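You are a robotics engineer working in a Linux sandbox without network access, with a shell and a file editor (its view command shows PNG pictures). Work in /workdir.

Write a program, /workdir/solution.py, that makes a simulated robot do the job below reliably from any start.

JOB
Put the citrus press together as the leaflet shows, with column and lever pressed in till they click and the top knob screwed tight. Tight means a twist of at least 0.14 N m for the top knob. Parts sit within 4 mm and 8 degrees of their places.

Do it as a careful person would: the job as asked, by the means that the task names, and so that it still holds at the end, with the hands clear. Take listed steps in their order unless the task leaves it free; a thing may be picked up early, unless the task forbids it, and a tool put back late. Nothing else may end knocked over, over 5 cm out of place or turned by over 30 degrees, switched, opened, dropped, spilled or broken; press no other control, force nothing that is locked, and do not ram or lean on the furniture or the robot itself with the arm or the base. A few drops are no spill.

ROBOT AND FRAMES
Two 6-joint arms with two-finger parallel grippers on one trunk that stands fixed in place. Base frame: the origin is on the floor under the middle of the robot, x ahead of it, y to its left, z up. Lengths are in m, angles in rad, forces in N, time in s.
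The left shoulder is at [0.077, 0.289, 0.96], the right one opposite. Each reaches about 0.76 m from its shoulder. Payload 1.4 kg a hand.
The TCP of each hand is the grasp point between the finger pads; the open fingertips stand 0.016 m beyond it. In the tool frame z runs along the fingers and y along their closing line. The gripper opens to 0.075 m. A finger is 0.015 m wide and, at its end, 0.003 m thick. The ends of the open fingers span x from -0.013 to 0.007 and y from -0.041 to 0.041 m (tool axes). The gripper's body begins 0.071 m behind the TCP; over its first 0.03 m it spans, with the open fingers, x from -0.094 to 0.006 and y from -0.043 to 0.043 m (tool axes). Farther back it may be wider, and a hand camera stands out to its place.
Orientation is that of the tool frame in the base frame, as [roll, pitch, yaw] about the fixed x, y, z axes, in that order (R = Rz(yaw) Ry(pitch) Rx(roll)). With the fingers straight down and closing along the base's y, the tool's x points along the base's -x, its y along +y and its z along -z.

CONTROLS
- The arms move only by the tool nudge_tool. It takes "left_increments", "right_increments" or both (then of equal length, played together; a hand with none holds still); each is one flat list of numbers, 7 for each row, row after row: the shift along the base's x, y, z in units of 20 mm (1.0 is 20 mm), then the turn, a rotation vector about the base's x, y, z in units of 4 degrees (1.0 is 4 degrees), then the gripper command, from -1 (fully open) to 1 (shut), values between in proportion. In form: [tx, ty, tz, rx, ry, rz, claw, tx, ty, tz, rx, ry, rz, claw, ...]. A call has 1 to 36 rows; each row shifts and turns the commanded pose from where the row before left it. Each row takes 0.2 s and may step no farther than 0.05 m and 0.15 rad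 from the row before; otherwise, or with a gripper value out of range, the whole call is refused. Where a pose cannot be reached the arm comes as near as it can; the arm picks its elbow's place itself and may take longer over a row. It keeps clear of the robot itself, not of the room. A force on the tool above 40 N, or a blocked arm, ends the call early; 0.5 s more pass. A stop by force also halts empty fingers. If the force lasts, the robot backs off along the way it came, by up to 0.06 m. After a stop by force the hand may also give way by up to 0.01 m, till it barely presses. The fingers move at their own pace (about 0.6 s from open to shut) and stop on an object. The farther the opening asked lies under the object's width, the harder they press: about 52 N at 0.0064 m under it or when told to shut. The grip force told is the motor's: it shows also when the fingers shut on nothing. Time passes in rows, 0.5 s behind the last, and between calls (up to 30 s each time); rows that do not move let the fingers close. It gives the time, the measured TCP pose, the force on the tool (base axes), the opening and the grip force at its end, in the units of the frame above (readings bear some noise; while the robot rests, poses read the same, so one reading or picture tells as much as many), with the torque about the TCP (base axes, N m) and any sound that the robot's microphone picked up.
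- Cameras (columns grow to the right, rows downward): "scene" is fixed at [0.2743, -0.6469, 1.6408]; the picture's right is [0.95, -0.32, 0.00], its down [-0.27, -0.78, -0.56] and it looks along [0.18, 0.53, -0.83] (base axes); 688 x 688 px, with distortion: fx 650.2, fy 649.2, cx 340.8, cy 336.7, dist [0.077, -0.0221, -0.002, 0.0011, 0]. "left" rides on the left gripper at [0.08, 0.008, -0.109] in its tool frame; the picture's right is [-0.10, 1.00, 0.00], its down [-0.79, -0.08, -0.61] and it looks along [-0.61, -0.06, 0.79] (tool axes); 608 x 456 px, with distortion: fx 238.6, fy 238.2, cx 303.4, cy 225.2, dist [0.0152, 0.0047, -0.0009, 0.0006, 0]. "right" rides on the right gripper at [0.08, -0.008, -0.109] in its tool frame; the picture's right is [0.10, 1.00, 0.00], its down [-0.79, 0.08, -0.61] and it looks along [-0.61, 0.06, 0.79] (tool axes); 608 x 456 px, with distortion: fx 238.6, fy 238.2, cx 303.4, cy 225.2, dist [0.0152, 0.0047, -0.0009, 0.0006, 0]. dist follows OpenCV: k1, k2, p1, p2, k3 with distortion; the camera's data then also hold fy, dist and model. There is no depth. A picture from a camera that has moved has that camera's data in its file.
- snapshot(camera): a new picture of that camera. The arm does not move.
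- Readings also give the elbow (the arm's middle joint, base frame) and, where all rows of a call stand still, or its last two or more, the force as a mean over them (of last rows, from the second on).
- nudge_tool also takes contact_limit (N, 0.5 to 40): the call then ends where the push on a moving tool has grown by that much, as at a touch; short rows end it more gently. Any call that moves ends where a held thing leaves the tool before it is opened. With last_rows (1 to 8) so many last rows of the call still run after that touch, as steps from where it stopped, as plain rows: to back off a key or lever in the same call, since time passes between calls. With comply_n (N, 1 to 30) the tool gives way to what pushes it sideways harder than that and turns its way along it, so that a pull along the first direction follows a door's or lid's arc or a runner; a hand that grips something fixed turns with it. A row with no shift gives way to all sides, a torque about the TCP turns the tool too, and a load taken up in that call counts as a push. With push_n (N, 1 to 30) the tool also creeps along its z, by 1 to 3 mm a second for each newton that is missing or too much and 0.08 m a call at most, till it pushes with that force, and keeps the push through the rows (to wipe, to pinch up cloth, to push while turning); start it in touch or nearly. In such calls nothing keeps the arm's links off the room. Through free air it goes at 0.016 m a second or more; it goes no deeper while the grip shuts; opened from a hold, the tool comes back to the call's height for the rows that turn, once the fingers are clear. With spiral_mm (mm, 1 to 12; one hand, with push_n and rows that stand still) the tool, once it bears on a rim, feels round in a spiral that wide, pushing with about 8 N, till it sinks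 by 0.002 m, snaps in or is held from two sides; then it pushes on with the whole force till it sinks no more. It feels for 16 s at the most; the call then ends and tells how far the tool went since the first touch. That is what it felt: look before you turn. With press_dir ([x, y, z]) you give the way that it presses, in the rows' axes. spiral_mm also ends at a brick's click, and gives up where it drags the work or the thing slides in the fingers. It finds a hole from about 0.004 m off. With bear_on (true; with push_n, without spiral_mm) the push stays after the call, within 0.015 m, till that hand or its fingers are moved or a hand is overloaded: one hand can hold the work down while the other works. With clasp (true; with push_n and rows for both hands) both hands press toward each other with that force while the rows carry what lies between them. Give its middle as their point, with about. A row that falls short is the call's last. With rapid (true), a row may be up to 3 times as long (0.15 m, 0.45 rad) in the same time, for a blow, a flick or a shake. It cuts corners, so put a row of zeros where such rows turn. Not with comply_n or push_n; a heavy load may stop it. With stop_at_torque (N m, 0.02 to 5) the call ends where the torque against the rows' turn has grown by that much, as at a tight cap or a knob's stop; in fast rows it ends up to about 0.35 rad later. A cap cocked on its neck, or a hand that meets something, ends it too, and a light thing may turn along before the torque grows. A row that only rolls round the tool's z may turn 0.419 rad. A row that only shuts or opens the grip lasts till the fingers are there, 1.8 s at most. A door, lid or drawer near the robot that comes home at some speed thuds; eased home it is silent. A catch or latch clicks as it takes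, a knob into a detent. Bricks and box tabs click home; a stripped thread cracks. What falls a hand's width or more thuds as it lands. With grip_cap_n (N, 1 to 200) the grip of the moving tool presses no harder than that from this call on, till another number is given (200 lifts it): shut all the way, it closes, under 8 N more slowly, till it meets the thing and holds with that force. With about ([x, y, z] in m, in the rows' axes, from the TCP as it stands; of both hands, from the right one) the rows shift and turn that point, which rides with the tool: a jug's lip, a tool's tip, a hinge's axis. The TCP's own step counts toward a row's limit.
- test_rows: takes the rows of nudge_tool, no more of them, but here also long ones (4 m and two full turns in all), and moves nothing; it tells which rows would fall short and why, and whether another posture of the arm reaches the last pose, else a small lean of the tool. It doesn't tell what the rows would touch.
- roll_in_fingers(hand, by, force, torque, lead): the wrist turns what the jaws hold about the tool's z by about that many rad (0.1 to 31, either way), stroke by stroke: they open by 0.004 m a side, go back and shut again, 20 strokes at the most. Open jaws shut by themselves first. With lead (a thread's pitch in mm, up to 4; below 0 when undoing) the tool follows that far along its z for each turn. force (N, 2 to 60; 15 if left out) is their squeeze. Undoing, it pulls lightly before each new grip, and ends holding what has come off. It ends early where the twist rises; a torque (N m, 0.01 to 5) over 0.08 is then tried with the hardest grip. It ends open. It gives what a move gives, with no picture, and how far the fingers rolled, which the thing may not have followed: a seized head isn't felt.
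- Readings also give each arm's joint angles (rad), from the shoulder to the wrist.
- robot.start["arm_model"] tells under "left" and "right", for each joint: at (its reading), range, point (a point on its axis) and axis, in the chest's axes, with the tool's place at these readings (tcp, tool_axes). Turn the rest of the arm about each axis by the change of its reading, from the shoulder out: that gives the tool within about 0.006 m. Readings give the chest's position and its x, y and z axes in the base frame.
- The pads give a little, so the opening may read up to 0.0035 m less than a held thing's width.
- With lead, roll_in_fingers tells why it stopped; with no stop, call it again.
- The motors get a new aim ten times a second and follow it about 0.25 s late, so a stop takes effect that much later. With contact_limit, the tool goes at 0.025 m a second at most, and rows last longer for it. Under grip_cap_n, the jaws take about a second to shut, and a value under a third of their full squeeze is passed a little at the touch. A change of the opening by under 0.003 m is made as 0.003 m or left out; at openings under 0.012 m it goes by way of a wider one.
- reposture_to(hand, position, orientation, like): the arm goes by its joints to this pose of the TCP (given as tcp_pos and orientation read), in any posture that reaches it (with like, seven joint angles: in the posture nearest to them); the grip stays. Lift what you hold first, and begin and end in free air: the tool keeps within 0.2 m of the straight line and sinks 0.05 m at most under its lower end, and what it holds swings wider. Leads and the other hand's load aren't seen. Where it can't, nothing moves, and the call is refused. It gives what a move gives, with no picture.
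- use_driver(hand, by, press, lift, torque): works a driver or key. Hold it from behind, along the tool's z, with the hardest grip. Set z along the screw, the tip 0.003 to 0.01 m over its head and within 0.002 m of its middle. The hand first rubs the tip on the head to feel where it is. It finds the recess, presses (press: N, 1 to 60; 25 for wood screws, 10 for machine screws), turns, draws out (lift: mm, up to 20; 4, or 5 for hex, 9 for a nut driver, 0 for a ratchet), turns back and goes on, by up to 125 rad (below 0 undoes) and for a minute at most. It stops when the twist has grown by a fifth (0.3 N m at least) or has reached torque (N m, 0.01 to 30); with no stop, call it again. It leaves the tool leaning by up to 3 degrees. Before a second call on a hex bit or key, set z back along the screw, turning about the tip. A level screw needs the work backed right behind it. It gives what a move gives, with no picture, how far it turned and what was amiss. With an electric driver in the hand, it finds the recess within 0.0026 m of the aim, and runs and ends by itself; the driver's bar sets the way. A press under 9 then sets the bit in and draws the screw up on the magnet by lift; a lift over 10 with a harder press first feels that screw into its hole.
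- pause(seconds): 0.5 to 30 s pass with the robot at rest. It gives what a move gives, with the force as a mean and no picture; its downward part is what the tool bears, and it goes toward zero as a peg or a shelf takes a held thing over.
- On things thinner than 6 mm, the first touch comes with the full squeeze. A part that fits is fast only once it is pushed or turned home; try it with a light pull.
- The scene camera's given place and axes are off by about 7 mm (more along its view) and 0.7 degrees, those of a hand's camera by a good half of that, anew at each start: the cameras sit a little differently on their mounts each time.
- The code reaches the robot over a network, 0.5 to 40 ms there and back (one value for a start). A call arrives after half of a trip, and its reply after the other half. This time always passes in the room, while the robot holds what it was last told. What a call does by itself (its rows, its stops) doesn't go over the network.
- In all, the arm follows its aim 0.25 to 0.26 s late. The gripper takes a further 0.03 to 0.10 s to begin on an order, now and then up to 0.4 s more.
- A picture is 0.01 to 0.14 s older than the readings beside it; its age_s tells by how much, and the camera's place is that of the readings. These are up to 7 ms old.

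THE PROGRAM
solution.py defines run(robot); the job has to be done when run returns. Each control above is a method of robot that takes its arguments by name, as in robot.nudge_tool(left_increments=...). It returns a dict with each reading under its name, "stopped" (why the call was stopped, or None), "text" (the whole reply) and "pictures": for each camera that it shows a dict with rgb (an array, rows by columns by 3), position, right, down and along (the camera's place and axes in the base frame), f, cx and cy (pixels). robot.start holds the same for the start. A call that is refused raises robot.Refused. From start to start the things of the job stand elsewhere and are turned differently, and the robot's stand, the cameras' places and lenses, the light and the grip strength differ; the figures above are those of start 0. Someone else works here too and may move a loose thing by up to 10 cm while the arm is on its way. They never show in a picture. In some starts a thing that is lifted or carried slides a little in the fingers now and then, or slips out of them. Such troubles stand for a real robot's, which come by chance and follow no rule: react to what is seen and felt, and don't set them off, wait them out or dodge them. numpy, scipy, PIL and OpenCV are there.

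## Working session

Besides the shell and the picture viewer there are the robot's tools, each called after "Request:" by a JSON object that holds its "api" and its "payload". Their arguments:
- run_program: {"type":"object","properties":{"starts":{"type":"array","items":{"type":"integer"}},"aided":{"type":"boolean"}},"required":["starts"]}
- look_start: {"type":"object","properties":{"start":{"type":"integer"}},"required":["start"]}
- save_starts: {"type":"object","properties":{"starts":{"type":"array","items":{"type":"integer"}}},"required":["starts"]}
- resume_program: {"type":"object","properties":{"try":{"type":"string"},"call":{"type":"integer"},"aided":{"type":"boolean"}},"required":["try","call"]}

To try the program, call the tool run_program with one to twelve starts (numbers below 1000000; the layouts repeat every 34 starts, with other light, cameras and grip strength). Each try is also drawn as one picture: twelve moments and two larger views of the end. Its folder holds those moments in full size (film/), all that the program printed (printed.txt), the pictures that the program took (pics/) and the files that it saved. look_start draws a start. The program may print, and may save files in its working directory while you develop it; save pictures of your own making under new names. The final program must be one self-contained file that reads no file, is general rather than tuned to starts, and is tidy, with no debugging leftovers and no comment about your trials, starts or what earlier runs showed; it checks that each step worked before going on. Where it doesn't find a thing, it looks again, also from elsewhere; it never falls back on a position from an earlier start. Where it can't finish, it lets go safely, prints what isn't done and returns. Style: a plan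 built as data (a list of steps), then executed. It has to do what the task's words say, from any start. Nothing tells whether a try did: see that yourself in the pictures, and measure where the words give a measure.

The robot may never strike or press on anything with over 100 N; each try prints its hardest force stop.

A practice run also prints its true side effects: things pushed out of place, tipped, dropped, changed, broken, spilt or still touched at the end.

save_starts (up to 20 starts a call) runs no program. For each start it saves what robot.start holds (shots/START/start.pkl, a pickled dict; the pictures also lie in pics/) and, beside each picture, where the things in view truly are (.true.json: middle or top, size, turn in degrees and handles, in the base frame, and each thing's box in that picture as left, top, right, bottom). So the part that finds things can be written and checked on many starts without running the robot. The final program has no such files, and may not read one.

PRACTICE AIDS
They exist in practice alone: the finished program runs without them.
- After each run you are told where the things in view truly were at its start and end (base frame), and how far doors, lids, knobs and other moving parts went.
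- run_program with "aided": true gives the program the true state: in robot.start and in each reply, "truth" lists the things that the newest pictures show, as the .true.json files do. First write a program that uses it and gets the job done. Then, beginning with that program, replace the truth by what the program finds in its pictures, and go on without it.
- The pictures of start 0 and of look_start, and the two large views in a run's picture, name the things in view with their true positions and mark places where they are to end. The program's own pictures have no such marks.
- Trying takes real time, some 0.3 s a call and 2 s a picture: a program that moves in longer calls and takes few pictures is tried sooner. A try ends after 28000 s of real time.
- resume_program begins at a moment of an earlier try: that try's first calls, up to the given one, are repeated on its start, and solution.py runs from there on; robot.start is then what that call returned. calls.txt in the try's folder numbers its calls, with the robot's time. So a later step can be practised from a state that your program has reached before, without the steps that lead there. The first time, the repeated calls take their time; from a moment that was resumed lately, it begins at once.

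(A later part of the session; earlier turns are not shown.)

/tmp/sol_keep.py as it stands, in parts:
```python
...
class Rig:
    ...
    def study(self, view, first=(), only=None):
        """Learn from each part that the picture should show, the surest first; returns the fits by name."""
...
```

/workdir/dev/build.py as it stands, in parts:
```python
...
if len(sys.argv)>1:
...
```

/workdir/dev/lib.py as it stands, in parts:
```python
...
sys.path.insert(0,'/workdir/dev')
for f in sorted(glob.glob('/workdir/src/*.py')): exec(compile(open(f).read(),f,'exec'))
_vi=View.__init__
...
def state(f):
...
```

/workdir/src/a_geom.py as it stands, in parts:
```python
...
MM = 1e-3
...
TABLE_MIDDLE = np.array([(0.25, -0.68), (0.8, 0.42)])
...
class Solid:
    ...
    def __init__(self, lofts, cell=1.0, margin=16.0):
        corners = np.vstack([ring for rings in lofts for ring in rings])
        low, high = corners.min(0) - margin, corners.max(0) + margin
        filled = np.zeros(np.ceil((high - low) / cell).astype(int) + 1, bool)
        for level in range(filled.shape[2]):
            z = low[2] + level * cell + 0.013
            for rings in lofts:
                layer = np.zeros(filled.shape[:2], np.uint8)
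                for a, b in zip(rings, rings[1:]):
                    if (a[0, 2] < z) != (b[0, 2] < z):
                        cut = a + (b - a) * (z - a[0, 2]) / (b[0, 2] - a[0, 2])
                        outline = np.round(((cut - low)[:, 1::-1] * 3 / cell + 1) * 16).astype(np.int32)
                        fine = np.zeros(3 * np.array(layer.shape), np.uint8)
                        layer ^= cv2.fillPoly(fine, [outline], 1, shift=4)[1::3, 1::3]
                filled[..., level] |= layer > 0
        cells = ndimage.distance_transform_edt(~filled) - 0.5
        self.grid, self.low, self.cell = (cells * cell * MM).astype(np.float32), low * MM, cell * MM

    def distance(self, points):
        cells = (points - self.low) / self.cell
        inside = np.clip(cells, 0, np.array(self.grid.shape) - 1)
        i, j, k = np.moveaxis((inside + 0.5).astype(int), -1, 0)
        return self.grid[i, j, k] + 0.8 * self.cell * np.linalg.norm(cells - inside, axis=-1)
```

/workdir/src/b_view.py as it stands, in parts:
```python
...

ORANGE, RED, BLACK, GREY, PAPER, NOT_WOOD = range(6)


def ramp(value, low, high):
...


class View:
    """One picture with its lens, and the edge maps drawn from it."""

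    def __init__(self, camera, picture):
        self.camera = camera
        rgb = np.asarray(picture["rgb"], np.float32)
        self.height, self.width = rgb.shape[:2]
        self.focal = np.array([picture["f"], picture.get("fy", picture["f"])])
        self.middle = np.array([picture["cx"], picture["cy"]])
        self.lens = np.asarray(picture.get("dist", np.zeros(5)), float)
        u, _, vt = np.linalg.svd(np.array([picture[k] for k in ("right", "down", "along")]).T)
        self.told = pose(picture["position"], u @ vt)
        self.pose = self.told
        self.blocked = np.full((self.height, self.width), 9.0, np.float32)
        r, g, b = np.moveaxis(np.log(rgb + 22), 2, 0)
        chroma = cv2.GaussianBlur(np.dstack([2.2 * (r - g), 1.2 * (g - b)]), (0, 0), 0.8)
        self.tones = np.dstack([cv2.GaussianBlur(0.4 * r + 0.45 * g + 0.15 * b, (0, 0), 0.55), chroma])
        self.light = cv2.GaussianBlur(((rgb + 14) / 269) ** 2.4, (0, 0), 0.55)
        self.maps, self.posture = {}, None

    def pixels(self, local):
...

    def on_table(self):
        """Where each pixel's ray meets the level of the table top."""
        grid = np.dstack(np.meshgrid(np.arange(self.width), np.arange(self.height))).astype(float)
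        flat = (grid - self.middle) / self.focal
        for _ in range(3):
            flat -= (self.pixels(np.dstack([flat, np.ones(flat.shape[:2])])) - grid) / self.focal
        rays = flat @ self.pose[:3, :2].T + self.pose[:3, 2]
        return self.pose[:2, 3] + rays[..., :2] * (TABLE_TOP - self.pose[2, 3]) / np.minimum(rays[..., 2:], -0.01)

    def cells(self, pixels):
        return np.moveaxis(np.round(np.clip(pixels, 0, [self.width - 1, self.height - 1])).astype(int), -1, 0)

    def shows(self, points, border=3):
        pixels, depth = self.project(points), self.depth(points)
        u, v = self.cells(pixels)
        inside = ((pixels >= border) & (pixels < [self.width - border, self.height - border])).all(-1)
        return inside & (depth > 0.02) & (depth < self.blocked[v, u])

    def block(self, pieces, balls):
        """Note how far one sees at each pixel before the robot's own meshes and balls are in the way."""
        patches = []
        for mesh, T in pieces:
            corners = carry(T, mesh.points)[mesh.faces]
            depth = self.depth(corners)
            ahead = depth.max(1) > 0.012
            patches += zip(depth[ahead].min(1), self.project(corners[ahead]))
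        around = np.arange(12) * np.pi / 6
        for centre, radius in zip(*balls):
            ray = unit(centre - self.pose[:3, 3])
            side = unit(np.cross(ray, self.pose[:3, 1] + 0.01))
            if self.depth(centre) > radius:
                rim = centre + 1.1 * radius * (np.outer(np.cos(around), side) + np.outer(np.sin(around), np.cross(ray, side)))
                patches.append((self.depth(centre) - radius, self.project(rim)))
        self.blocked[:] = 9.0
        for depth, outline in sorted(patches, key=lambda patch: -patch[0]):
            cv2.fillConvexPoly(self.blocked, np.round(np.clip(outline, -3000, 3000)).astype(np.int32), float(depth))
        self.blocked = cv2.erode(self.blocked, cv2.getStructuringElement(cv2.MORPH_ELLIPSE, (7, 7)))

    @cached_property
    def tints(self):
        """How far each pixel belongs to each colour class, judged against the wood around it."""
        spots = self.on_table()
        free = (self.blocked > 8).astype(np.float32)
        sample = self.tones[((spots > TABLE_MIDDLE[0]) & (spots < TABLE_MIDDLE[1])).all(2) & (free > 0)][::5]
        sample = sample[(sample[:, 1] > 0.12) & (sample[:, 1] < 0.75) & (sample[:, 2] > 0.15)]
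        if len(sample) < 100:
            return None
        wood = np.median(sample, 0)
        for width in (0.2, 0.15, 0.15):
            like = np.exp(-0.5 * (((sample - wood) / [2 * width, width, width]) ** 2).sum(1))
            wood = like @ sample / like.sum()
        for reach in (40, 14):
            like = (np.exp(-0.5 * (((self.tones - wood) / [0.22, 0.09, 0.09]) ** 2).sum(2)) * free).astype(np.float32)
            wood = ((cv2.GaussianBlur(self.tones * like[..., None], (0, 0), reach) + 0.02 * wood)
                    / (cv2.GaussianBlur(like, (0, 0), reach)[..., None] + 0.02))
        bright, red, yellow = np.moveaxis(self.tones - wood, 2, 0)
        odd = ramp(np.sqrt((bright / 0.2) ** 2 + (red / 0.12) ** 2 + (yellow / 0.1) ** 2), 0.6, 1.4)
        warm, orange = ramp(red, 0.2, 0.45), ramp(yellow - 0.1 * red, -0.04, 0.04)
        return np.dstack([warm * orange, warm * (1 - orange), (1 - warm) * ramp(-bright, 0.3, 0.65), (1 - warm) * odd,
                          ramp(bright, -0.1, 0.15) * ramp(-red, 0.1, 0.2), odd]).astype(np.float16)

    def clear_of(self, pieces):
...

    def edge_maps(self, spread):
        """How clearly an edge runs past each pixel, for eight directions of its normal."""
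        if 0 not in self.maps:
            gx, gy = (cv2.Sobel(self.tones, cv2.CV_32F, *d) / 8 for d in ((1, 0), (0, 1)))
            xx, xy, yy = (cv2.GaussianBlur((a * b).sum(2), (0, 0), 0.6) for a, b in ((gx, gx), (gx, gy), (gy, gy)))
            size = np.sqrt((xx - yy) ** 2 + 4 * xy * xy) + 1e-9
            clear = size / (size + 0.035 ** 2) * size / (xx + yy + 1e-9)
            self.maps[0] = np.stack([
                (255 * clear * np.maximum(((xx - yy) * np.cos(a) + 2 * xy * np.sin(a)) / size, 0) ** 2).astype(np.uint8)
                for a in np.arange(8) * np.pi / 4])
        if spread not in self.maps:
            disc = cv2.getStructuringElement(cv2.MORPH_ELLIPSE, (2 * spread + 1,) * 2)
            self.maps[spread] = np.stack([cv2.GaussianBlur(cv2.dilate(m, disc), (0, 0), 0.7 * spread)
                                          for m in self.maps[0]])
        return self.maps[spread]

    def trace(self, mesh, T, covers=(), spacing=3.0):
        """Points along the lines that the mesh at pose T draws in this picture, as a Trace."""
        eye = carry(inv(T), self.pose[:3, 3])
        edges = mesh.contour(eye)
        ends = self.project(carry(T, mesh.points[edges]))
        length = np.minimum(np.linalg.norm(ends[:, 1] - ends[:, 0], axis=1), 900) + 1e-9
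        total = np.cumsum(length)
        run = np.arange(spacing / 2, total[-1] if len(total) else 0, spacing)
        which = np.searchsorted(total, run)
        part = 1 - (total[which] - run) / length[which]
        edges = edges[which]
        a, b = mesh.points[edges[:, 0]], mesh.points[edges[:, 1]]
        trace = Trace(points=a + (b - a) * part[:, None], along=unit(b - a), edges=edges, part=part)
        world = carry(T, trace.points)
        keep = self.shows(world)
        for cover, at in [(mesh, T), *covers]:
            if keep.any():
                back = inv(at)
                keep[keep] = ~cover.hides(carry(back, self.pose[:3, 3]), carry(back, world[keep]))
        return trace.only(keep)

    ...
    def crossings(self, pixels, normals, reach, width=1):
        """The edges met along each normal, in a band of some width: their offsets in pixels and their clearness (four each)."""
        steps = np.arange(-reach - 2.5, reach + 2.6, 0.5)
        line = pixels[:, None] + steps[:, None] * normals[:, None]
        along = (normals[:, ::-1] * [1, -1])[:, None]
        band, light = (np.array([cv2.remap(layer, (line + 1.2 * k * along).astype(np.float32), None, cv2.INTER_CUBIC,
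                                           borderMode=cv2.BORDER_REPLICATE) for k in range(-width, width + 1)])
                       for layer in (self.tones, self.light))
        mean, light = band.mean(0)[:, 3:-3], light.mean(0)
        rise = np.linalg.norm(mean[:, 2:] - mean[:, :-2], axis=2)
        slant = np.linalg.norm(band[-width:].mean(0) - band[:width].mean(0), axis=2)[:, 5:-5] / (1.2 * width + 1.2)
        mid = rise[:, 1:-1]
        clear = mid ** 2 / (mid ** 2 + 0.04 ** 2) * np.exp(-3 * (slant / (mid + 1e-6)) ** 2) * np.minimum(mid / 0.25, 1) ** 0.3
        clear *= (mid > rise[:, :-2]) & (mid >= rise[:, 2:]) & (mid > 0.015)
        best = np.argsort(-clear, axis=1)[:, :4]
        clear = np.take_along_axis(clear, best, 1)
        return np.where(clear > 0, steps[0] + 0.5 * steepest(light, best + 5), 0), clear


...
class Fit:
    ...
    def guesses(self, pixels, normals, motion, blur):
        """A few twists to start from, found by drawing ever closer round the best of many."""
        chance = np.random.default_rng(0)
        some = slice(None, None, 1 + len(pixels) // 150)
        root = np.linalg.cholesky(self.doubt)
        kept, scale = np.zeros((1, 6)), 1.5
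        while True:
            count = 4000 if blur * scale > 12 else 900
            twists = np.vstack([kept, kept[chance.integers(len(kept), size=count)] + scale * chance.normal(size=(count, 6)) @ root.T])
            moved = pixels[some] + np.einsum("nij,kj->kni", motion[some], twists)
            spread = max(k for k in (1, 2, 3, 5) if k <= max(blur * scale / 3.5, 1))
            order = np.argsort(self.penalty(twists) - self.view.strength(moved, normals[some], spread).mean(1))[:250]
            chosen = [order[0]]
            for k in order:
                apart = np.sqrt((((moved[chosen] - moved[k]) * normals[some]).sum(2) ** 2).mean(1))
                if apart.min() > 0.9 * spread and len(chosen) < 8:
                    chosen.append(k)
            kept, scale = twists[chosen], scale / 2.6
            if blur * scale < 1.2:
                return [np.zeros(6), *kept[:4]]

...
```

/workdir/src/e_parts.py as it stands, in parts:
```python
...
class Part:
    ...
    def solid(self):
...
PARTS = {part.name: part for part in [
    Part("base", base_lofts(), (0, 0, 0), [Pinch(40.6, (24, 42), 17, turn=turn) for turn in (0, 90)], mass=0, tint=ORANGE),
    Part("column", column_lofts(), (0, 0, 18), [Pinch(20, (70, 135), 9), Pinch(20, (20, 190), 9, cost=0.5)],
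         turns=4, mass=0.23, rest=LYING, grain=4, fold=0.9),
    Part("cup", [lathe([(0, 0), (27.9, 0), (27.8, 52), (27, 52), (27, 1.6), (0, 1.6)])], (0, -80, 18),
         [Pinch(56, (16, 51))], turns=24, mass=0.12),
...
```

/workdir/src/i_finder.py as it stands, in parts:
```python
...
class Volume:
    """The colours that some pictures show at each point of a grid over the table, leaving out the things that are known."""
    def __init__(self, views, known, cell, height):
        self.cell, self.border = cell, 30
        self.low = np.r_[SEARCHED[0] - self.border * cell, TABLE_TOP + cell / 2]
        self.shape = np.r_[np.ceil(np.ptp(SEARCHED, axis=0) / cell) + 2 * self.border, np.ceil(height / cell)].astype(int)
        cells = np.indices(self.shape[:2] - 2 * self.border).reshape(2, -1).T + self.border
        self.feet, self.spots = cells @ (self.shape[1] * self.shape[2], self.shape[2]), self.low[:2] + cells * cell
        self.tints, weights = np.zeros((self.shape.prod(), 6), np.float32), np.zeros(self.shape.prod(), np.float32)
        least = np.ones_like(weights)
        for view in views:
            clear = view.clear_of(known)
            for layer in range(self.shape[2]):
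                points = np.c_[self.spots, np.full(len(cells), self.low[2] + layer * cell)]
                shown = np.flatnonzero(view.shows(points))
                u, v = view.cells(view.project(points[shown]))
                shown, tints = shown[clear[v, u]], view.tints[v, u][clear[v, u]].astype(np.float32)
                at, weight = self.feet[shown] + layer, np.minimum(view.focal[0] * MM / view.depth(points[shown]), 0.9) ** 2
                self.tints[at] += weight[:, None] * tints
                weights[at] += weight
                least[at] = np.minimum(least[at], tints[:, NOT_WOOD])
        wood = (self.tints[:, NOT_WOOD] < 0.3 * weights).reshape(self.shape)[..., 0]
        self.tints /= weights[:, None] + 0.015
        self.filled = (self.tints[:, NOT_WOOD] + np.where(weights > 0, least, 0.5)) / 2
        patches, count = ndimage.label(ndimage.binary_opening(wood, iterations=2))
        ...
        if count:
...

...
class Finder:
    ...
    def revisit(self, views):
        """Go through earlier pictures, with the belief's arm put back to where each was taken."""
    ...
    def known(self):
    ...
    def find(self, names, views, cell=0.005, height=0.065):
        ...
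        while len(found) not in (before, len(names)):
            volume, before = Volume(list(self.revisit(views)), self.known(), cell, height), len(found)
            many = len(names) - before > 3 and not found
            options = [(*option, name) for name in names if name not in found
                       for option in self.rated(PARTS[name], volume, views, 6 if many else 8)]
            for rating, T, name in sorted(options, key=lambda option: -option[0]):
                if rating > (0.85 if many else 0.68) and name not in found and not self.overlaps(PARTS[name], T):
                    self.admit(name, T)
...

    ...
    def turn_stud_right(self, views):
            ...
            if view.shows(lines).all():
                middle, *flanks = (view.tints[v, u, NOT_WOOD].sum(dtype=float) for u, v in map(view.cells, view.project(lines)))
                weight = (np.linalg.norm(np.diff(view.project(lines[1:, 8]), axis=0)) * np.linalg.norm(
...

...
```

Request:
{"api": "run_program", "payload": {"starts": [18,19,20,22,23,24,25,26,27,30,31,32]}}

```text
start 18: the simulator could not run this start; take another

start 19: the simulator could not run this start; take another

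start 20: the simulator could not run this start; take another

start 22: the simulator could not run this start; take another

start 23: the simulator could not run this start; take another

start 24: the simulator could not run this start; take another

start 25: the simulator could not run this start; take another

start 26: the simulator could not run this start; take another

start 27: the simulator could not run this start; take another

start 30: the simulator could not run this start; take another

start 31: the simulator could not run this start; take another

start 32: the program did not end by itself; ended at 28 s after 20 calls; force stops 0; side effects: none; picture: runs/043_start32/film.png
truly, at the start (base frame, m): press base middle [0.36, -0.184, 0.762], turned -79.0 degrees; juice cup middle [0.485, -0.012, 0.766], turned 10.0 degrees; square spacer middle [0.218, -0.093, 0.76], turned 42.0 degrees; ring arm middle [0.464, 0.311, 0.753], turned 140.0 degrees; juice funnel middle [0.357, 0.095, 0.761], turned 12.0 degrees; strainer cone middle [0.258, -0.365, 0.76], turned 161.0 degrees; return spring middle [0.555, 0.181, 0.764], turned -14.0 degrees; press head middle [0.399, -0.363, 0.762], turned 120.0 degrees; rubber buffer middle [0.561, 0.042, 0.748], turned -135.0 degrees; square column middle [0.268, 0.116, 0.75], turned 87.0 degrees; top knob middle [0.369, -0.05, 0.752], turned -100.0 degrees; press lever middle [0.554, -0.329, 0.751], turned -160.0 degrees
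truly, at the end (base frame, m): press base middle [0.36, -0.184, 0.762], turned -79.0 degrees; juice cup middle [0.485, -0.012, 0.766], turned 10.0 degrees; square spacer middle [0.218, -0.093, 0.76], turned 42.0 degrees; ring arm middle [0.464, 0.311, 0.753], turned 140.0 degrees; juice funnel middle [0.357, 0.095, 0.761], turned 12.0 degrees; strainer cone middle [0.258, -0.365, 0.76], turned 161.0 degrees; return spring middle [0.555, 0.181, 0.764], turned -14.0 degrees; press head middle [0.399, -0.363, 0.762], turned 120.0 degrees; rubber buffer middle [0.561, 0.042, 0.748], turned -135.0 degrees; square column middle [0.268, 0.116, 0.75], turned 87.0 degrees; top knob middle [0.369, -0.05, 0.752], turned -100.0 degrees; press lever middle [0.554, -0.329, 0.751], turned -160.0 degrees
```

```bash
cd /workdir; ls runs | tail -14; cat runs/043_start32/printed.txt | tail -5; tail -3 runs/043_start32/log.txt; df -h /workdir /tmp | cat; du -sh runs; free -m; dmesg 2>/dev/null | tail -3
```

```text
041_start51
042_start46
043_start18
043_start19
043_start20
043_start22
043_start23
043_start24
043_start25
043_start26
043_start27
043_start30
043_start31
043_start32
  28.1 admit leaflet [ 713.6 -111.5  872.5] up [0. 0. 1.] cpu 0.0 calls 0
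Filesystem      Size  Used Avail Use% Mounted on
/dev/vda        252G  6.8G   75G   9% /
/dev/vda        252G  6.8G   75G   9% /
5.2G	runs
               total        used        free      shared  buff/cache   available
Mem:            3984         343        3675          13         179        3641
Swap:              0           0           0
```

```bash
cd /workdir; for d in runs/043_*; do echo "$d: $(ls $d | tr '\n' ' ') | $(tail -1 $d/log.txt 2>/dev/null | cut -c1-100)"; done; ls -la --time-style=full-iso runs/043_start18 | head; ls -la --time-style=full-iso runs/041_start4[04]/log.txt runs/041_start5*/solution.py runs/041_start40/solution.py; uptime; ps aux --sort=-rss | head -5
```

```text
runs/043_start18: log.txt moves.txt o pics printed.txt solution.py  |   26.5 admit leaflet [ 744.8 -183.5  872.5] up [0. 0. 1.] cpu 0.0 calls 0
runs/043_start19: log.txt moves.txt o pics printed.txt solution.py  | 
runs/043_start20: log.txt moves.txt o pics printed.txt solution.py  |   27.6 admit leaflet [ 723.8 -245.3  872.5] up [0. 0. 1.] cpu 0.0 calls 0
runs/043_start22: log.txt moves.txt o pics printed.txt solution.py  | 
runs/043_start23: log.txt moves.txt o pics printed.txt solution.py  |   28.6 admit leaflet [ 699.8 -228.4  872.5] up [0. 0. 1.] cpu 0.0 calls 0
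runs/043_start24: log.txt moves.txt o pics printed.txt solution.py  | 
runs/043_start25: log.txt moves.txt o pics printed.txt solution.py  | 
runs/043_start26: log.txt moves.txt o pics printed.txt solution.py  |   28.3 admit leaflet [ 711.4 -172.1  872.5] up [0. 0. 1.] cpu 0.0 calls 0
runs/043_start27: log.txt moves.txt o pics printed.txt solution.py  | 
runs/043_start30: log.txt moves.txt o pics printed.txt solution.py  | 
runs/043_start31: log.txt moves.txt o pics printed.txt solution.py  | 
runs/043_start32: calls.txt film film.png log.txt moves.txt o pics printed.txt solution.py  |   28.1 admit leaflet [ 713.6 -111.5  872.5] up [0. 0. 1.] cpu 0.0 calls 0
total 164
drwxr-xr-x  5 agent agent   4096 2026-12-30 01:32:54.901139746 +0000 .
drwxr-xr-x 84 agent agent   4096 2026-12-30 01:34:10.281142925 +0000 ..
drwxr-xr-x  2 agent agent   4096 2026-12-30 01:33:33.469141373 +0000 .link
-rw-r--r--  1 agent agent     74 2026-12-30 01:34:07.569142811 +0000 log.txt
-rw-r--r--  1 agent agent   1451 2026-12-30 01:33:32.471449707 +0000 moves.txt
drwxr-xr-x  2 agent agent   4096 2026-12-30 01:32:54.901139746 +0000 o
drwxr-xr-x  2 agent agent   4096 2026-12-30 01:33:33.460726005 +0000 pics
-rw-r--r--  1 agent agent      0 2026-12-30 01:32:54.201139716 +0000 printed.txt
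-rw-r--r--  1 agent agent 137270 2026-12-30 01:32:53.813139700 +0000 solution.py
-rw-r--r-- 1 agent agent  33976 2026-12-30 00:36:22.816996674 +0000 runs/041_start40/log.txt
-rw-r--r-- 1 agent agent 134601 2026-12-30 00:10:41.844278140 +0000 runs/041_start40/solution.py
-rw-r--r-- 1 agent agent  33416 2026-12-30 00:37:44.013362475 +0000 runs/041_start44/log.txt
-rw-r--r-- 1 agent agent 134601 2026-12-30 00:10:23.673254503 +0000 runs/041_start50/solution.py
-rw-r--r-- 1 agent agent 134601 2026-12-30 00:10:40.914799885 +0000 runs/041_start51/solution.py
 01:45:23 up  9:27,  0 users,  load average: 23.65, 27.35, 15.67
USER       PID %CPU %MEM    VSZ   RSS TTY      STAT START   TIME COMMAND
root         1  0.3  0.3  67272 14584 ?        S<Ll Dec29   2:05 /process_api --firecracker-init --addr 0.0.0.0:2024 --max-ws-buffer-size 32768 --block-local-connections --log-vsock-port 5002 --control-vsock-port 5001 --listen-vsock-port 2024 --tcp-readiness-only --auth-required
agent    11022  0.0  0.1   7112  4232 ?        R    01:45   0:00 ps aux --sort=-rss
agent      433  0.0  0.0   5948  3424 ?        Ss   Dec29   0:00 bash /dev/fd/3
```

```bash
cd /workdir; cp -r src dev/src_ctx9; python - <<'E'
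def sub(f,a,b,n=1):
    s=open(f).read(); assert s.count(a)>=1,(f,a); s=s.replace(a,b) if n==0 else s.replace(a,b,n); open(f,'w').write(s)
f='src/a_geom.py'
s=open(f).read(); a=s.index('        filled = np.zeros(np.ceil((high - low)'); b=s.index('    def distance(self, points):')
s=s[:a]+'''        shape = np.ceil((high - low) / cell).astype(int) + 1
        squares, levels = np.zeros(shape[[2, 0, 1]], np.float32), np.arange(shape[2], dtype=np.float32)
        for z, square in zip(low[2] + levels * cell + 0.013, squares):
            filled = np.zeros(shape[:2], np.uint8)
            for rings in lofts:
                layer = np.zeros_like(filled)
                for a, b in zip(rings, rings[1:]):
                    if (a[0, 2] < z) != (b[0, 2] < z):
                        cut = a + (b - a) * (z - a[0, 2]) / (b[0, 2] - a[0, 2])
                        outline = np.round(((cut - low)[:, 1::-1] * 3 / cell + 1) * 16).astype(np.int32)
                        layer ^= cv2.fillPoly(np.zeros(3 * shape[:2], np.uint8), [outline], 1, shift=4)[1::3, 1::3]
                filled |= layer
            square[:] = cv2.distanceTransform(1 - filled, cv2.DIST_L2, cv2.DIST_MASK_PRECISE) ** 2 if filled.any() else np.inf
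        self.grid, self.low, self.cell = np.zeros(shape, np.float16), low * MM, cell * MM
        for level in range(shape[2]):
            self.grid[..., level] = (np.sqrt((squares + ((levels - level) ** 2)[:, None, None]).min(0)) - 0.5) * self.cell

'''+s[b:]
open(f,'w').write(s)
f='src/b_view.py'
sub(f,'''    """One picture with its lens, and the edge maps drawn from it."""
''','''    """One picture with its lens, and the maps drawn from it; they are kept as small whole numbers."""

    TONE, LIGHT, TINT = np.float32(1 / 4096), np.float32(1 / 60000), np.float32(1 / 255)
''')
sub(f,"        self.blocked = np.full((self.height, self.width), 9.0, np.float32)\n","        self.blocked, self.posture = np.full((self.height, self.width), 9.0, np.float16), None\n")
sub(f,'''        self.tones = np.dstack([cv2.GaussianBlur(0.4 * r + 0.45 * g + 0.15 * b, (0, 0), 0.55), chroma])
        self.light = cv2.GaussianBlur(((rgb + 14) / 269) ** 2.4, (0, 0), 0.55)
        self.maps, self.posture = {}, None
''','''        self.tones = (np.dstack([cv2.GaussianBlur(0.4 * r + 0.45 * g + 0.15 * b, (0, 0), 0.55), chroma]) / self.TONE).astype(np.int16)
        self.light = (cv2.GaussianBlur(((rgb + 14) / 269) ** 2.4, (0, 0), 0.55) / self.LIGHT).astype(np.uint16)
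''')
sub(f,'''    def on_table(self):
        """Where each pixel's ray meets the level of the table top."""
        grid = np.dstack(np.meshgrid(np.arange(self.width), np.arange(self.height))).astype(float)
''','''    def on_table(self, stride):
        """Where the rays of a grid of pixels meet the level of the table top."""
        grid = np.dstack(np.meshgrid(np.arange(0, self.width, stride), np.arange(0, self.height, stride))).astype(float)
''')
sub(f,'''        self.blocked[:] = 9.0
''','''        blocked = np.full((self.height, self.width), 9.0, np.float32)
''')
sub(f,"cv2.fillConvexPoly(self.blocked, np.round","cv2.fillConvexPoly(blocked, np.round")
sub(f,"self.blocked = cv2.erode(self.blocked, cv2.getStructuringElement(cv2.MORPH_ELLIPSE, (7, 7)))","self.blocked = cv2.erode(blocked, cv2.getStructuringElement(cv2.MORPH_ELLIPSE, (7, 7))).astype(np.float16)")
sub(f,'''        spots = self.on_table()
        free = (self.blocked > 8).astype(np.float32)
        sample = self.tones[((spots > TABLE_MIDDLE[0]) & (spots < TABLE_MIDDLE[1])).all(2) & (free > 0)][::5]
''','''        spots, tones, free = self.on_table(3), self.tones * self.TONE, self.blocked > 8
        sample = tones[::3, ::3][((spots > TABLE_MIDDLE[0]) & (spots < TABLE_MIDDLE[1])).all(2) & free[::3, ::3]]
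''')
sub(f,"if len(sample) < 100:","if len(sample) < 55:")
sub(f,"like = (np.exp(-0.5 * (((self.tones - wood) / [0.22, 0.09, 0.09]) ** 2).sum(2)) * free).astype(np.float32)","like = np.exp(-0.5 * (((tones - np.float32(wood)) / np.float32([0.22, 0.09, 0.09])) ** 2).sum(2)) * free")
sub(f,"cv2.GaussianBlur(self.tones * like[..., None], (0, 0), reach) + 0.02 * wood)","cv2.GaussianBlur(tones * like[..., None], (0, 0), reach) + 0.02 * np.float32(wood))")
sub(f,"np.moveaxis(self.tones - wood, 2, 0)","np.moveaxis(tones - wood, 2, 0)")
sub(f,'''        return np.dstack([warm * orange, warm * (1 - orange), (1 - warm) * ramp(-bright, 0.3, 0.65), (1 - warm) * odd,
                          ramp(bright, -0.1, 0.15) * ramp(-red, 0.1, 0.2), odd]).astype(np.float16)
''','''        return np.dstack([(share / self.TINT).astype(np.uint8) for share in (
            warm * orange, warm * (1 - orange), (1 - warm) * ramp(-bright, 0.3, 0.65), (1 - warm) * odd,
            ramp(bright, -0.1, 0.15) * ramp(-red, 0.1, 0.2), odd)])
''')
s=open(f).read(); a=s.index('    def edge_maps('); b=s.index('    def trace(self')
s=s[:a]+'''    @cached_property
    def edge_maps(self):
        """By spread: how clearly an edge runs that near each pixel, for eight directions of its normal. The wide ones are halved."""
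        gx, gy = (cv2.Sobel(self.tones, cv2.CV_32F, *d) * self.TONE / 8 for d in ((1, 0), (0, 1)))
        xx, xy, yy = (cv2.GaussianBlur((a * b).sum(2), (0, 0), 0.6) for a, b in ((gx, gx), (gx, gy), (gy, gy)))
        size = np.sqrt((xx - yy) ** 2 + 4 * xy * xy) + 1e-9
        clear = size / (size + 0.035 ** 2) * size / (xx + yy + 1e-9)
        sharp = [(255 * clear * np.maximum(((xx - yy) * np.cos(a) + 2 * xy * np.sin(a)) / size, 0) ** 2).astype(np.uint8)
                 for a in np.arange(8, dtype=np.float32) * np.pi / 4]
        maps = {}
        for spread in SPREADS:
            disc, stride = cv2.getStructuringElement(cv2.MORPH_ELLIPSE, (2 * spread + 1,) * 2), min(spread, 2)
            maps[spread] = np.stack([cv2.GaussianBlur(cv2.dilate(m, disc), (0, 0), 0.7 * spread)[::stride, ::stride] for m in sharp])
        return maps

'''+s[b:]
open(f,'w').write(s)
sub(f,"ORANGE, RED, BLACK, GREY, PAPER, NOT_WOOD = range(6)\n","ORANGE, RED, BLACK, GREY, PAPER, NOT_WOOD = range(6)\nSPREADS = (1, 2, 3, 5)\n")
sub(f,'''        u, v = self.cells(pixels)
        return self.edge_maps(spread)[bins, v, u] / 255
''','''        u, v = self.cells(pixels + 0.5 * (spread > 1)) // min(spread, 2)
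        return self.edge_maps[spread][bins, v, u] / 255
''')
sub(f,'''borderMode=cv2.BORDER_REPLICATE) for k in range(-width, width + 1)])
                       for layer in (self.tones, self.light))''','''borderMode=cv2.BORDER_REPLICATE) for k in range(-width, width + 1)]) * scale
                       for layer, scale in ((self.tones, self.TONE), (self.light, self.LIGHT)))''')
sub(f,"for k in (1, 2, 3, 5) if k <=","for k in SPREADS if k <=")
sub(f,'''moved = pixels[some] + np.einsum("nij,kj->kni", motion[some], twists)''','''moved = np.float32(pixels[some]) + np.einsum("nij,kj->kni", np.float32(motion[some]), np.float32(twists))''')
sub(f,"np.round(np.clip(pixels, 0, [self.width - 1, self.height - 1])).astype(int), -1, 0)","np.round(np.clip(pixels, 0, np.float32([self.width - 1, self.height - 1]))).astype(np.int32), -1, 0)")
f='src/i_finder.py'
sub(f,"view.tints[v, u][clear[v, u]].astype(np.float32)","view.tints[v, u][clear[v, u]] * view.TINT")
sub(f,"view.tints[v, u, NOT_WOOD].sum(dtype=float) for","view.tints[v, u, NOT_WOOD].sum() * view.TINT for")
sub(f,'''            volume, before = Volume(list(self.revisit(views)), self.known(), cell, height), len(found)
            many''','''            volume, before = Volume(list(self.revisit(views)), self.known(), cell, height), len(found)
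            many''')
sub(f,'''volume, views, 6 if many else 8)]
''','''volume, views, 6 if many else 8)]
            del volume
''')
E
grep -n "\.tones\|\.light\|\.tints\|\.blocked\|\.grid" src/*.py | cut -c1-140; python -c "import numpy; print(numpy.__version__)"; python dev/replay.py; cat dev/t16.py
```

```text
src/a_geom.py:210:        self.grid, self.low, self.cell = np.zeros(shape, np.float16), low * MM, cell * MM
src/a_geom.py:212:            self.grid[..., level] = (np.sqrt((squares + ((levels - level) ** 2)[:, None, None]).min(0)) - 0.5) * self.cell
src/a_geom.py:216:        inside = np.clip(cells, 0, np.array(self.grid.shape) - 1)
src/a_geom.py:218:        return self.grid[i, j, k] + 0.8 * self.cell * np.linalg.norm(cells - inside, axis=-1)
src/b_view.py:28:        self.blocked, self.posture = np.full((self.height, self.width), 9.0, np.float16), None
src/b_view.py:31:        self.tones = (np.dstack([cv2.GaussianBlur(0.4 * r + 0.45 * g + 0.15 * b, (0, 0), 0.55), chroma]) / self.TONE).astyp
src/b_view.py:32:        self.light = (cv2.GaussianBlur(((rgb + 14) / 269) ** 2.4, (0, 0), 0.55) / self.LIGHT).astype(np.uint16)
src/b_view.py:66:        return inside & (depth > 0.02) & (depth < self.blocked[v, u])
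src/b_view.py:86:        self.blocked = cv2.erode(blocked, cv2.getStructuringElement(cv2.MORPH_ELLIPSE, (7, 7))).astype(np.float16)
src/b_view.py:91:        spots, tones, free = self.on_table(3), self.tones * self.TONE, self.blocked > 8
src/b_view.py:123:        gx, gy = (cv2.Sobel(self.tones, cv2.CV_32F, *d) * self.TONE / 8 for d in ((1, 0), (0, 1)))
src/b_view.py:178:                       for layer, scale in ((self.tones, self.TONE), (self.light, self.LIGHT)))
src/e_parts.py:86:        shell = np.argwhere(abs(self.solid.grid - distance) < 0.7 * self.solid.cell) * self.solid.cell + self.solid.low
src/i_finder.py:20:        self.tints, weights = np.zeros((self.shape.prod(), 6), np.float32), np.zeros(self.shape.prod(), np.float32)
src/i_finder.py:28:                shown, tints = shown[clear[v, u]], view.tints[v, u][clear[v, u]] * view.TINT
src/i_finder.py:30:                self.tints[at] += weight[:, None] * tints
src/i_finder.py:33:        wood = (self.tints[:, NOT_WOOD] < 0.3 * weights).reshape(self.shape)[..., 0]
src/i_finder.py:34:        self.tints /= weights[:, None] + 0.015
src/i_finder.py:35:        self.filled = (self.tints[:, NOT_WOOD] + np.where(weights > 0, least, 0.5)) / 2
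src/i_finder.py:50:        tinted = ndimage.maximum_filter(self.tints[:, part.tint].reshape(self.shape).max(2), 7)
src/i_finder.py:58:            within, without, tints = self.offsets(carry(T, inside)), self.offsets(carry(T, outside)), part.tints(inside)
src/i_finder.py:59:            likely = hopeful[self.tints[self.feet[hopeful, None] + within[:16], tints[:16]].mean(1) > 0.3]
src/i_finder.py:61:            score = self.tints[feet + within, tints].mean(1) - self.filled[feet + without].mean(1)
src/i_finder.py:102:        return [view for view in views if view is not None and view.tints is not None]
src/i_finder.py:228:            if view is not None and view.tints is not None:
src/i_finder.py:237:                middle, *flanks = (view.tints[v, u, NOT_WOOD].sum() * view.TINT for u, v in map(view.cells, view.project
2.3.5
imports (78, 77)
lib (84, 83)
solids (129, 154) 21
views (175, 175)
tints (213, 213)
volume (235, 235)
cand base (239, 239)
checked base (259, 259)
cand ring arm (259, 259)
checked ring arm (272, 273)
cand spring (285, 285)
checked spring (287, 299)
cand lever (287, 299)
checked lever (287, 299)
cand column (289, 299)
checked column (289, 299)
grasps (296, 364)
ways cup (306, 364)
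ways spacer (307, 364)
ways ring arm (308, 364)
ways funnel (308, 364)
ways strainer (308, 364)
ways spring (284, 364)
ways head (289, 364)
ways buffer (291, 364)
ways knob (305, 364)
ways lever (306, 364)
from lib import *
R='/workdir/runs/'+sys.argv[1]+'/o/'; name=sys.argv[2]; ims=[]
_sg=Belief.sight
def sg(B,view,n,need=0.33):
    h=B.carrier[name]; a=inv(B.pose('base'))@B.pose(name); l=B.local[name].copy(); f=_sg(B,view,n,need)
    print('   ',n,f.seen,'%.2f/%.1f'%(f.support,f.surprise),'tw',np.r_[f.twist[:3]*1e3,f.twist[3:]/DEG],'-> moves',tw(a,inv(B.pose('base'))@B.pose(name)),'inhand',tw(l,B.local[name])[:3]); return f
Belief.sight=sg
for f in sys.argv[3:]:
    r,v,_=state(glob.glob(R+f.zfill(4)+'_*.pkl')[0]); r.missed=dict.fromkeys(PARTS,0); B=r.belief
    print(f,v.camera,'sd',np.sqrt(np.diag(B.between(name,'base')[1]))*[1e3,1e3,1e3,57,57,57])
    F=r.study(v,[name,'base']); v.pose=B.pose(v.camera+' camera')
    ims.append(draw(v,[(v.project(carry(B.pose(n),f.trace.points)),(0,255,0)) for n,f in F.items() if f.seen],1)[:340])
sheet(ims,2)
```

```bash
cd /workdir; python - <<'E'
def sub(f,a,b,n=1):
    s=open(f).read(); assert s.count(a)>=1,(f,a); s=s.replace(a,b) if n==0 else s.replace(a,b,n); open(f,'w').write(s)
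f='src/a_geom.py'
sub(f,'''        cells = (points - self.low) / self.cell
        inside = np.clip(cells, 0, np.array(self.grid.shape) - 1)
        i, j, k = np.moveaxis((inside + 0.5).astype(int), -1, 0)
''','''        cells = np.float32(points - self.low) / np.float32(self.cell)
        inside = np.clip(cells, 0, np.float32(self.grid.shape) - 1)
        i, j, k = np.moveaxis((inside + 0.5).astype(np.int16), -1, 0)
''')
E
cat > dev/t20.py <<'E'
import sys,glob,pickle
src=sys.argv[1]
L=open('/workdir/dev/lib.py').read().replace("'/workdir/src/*.py'",repr(src+'/*.py')); exec(L)
out={}
for f in sorted(glob.glob('/workdir/runs/041_start44/o/*.pkl'))[::5]:
    r,v,_=state(f); r.missed=dict.fromkeys(PARTS,0)
    for a in r.belief.arms.values(): a.wobble=0.5
    F=r.study(v); out[f]={n:(x.support,x.twist,x.seen) for n,x in F.items()}
out['g']={n:p.solid.grid.astype(float)[::3,::3,::3] for n,p in PARTS.items()}
pickle.dump(out,open(sys.argv[2],'wb'))
E
cd dev; (time python t20.py /workdir/dev/src_ctx9 /tmp/a.pkl) 2>&1 | grep user & (time python t20.py /workdir/src /tmp/b.pkl) 2>&1 | grep -E "user|Error|line"; wait; python - <<'E'
import pickle,numpy as np
a,b=(pickle.load(open(f'/tmp/{k}.pkl','rb')) for k in 'ab')
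print([round(float(abs(a['g'][n]-b['g'][n]).max())*1e3,2) for n in a['g']]); a.pop('g')
d=np.array([(b[f][n][0]-a[f][n][0],np.abs(b[f][n][1]-a[f][n][1])[:3].max()*1e3) for f in a for n in a[f] if n in b[f]])
print(len(d),d[:,0].mean(),np.percentile(abs(d),[50,90,99,100],axis=0))
E
```

```text
user	0m13.911s
user	0m14.278s
[0.02, 0.01, 0.02, 0.01, 0.02, 0.02, 0.02, 0.01, 0.03, 0.01, 0.01, 0.02, 0.06]
207 0.0011161172435901925 [[8.05357070e-04 2.22674281e-03]
 [5.15891204e-03 1.94008195e-02]
 [3.35467427e-02 8.23036669e-02]
 [1.59229991e-01 6.89738628e+00]]
```

```bash
cd /workdir; python dev/build.py hook; (while true; do free -m | awk '/Mem/{print $3}'; sleep 20; done > /tmp/mem.txt 2>&1 &) ; echo ok
```

```text
2642 lines
ok
```

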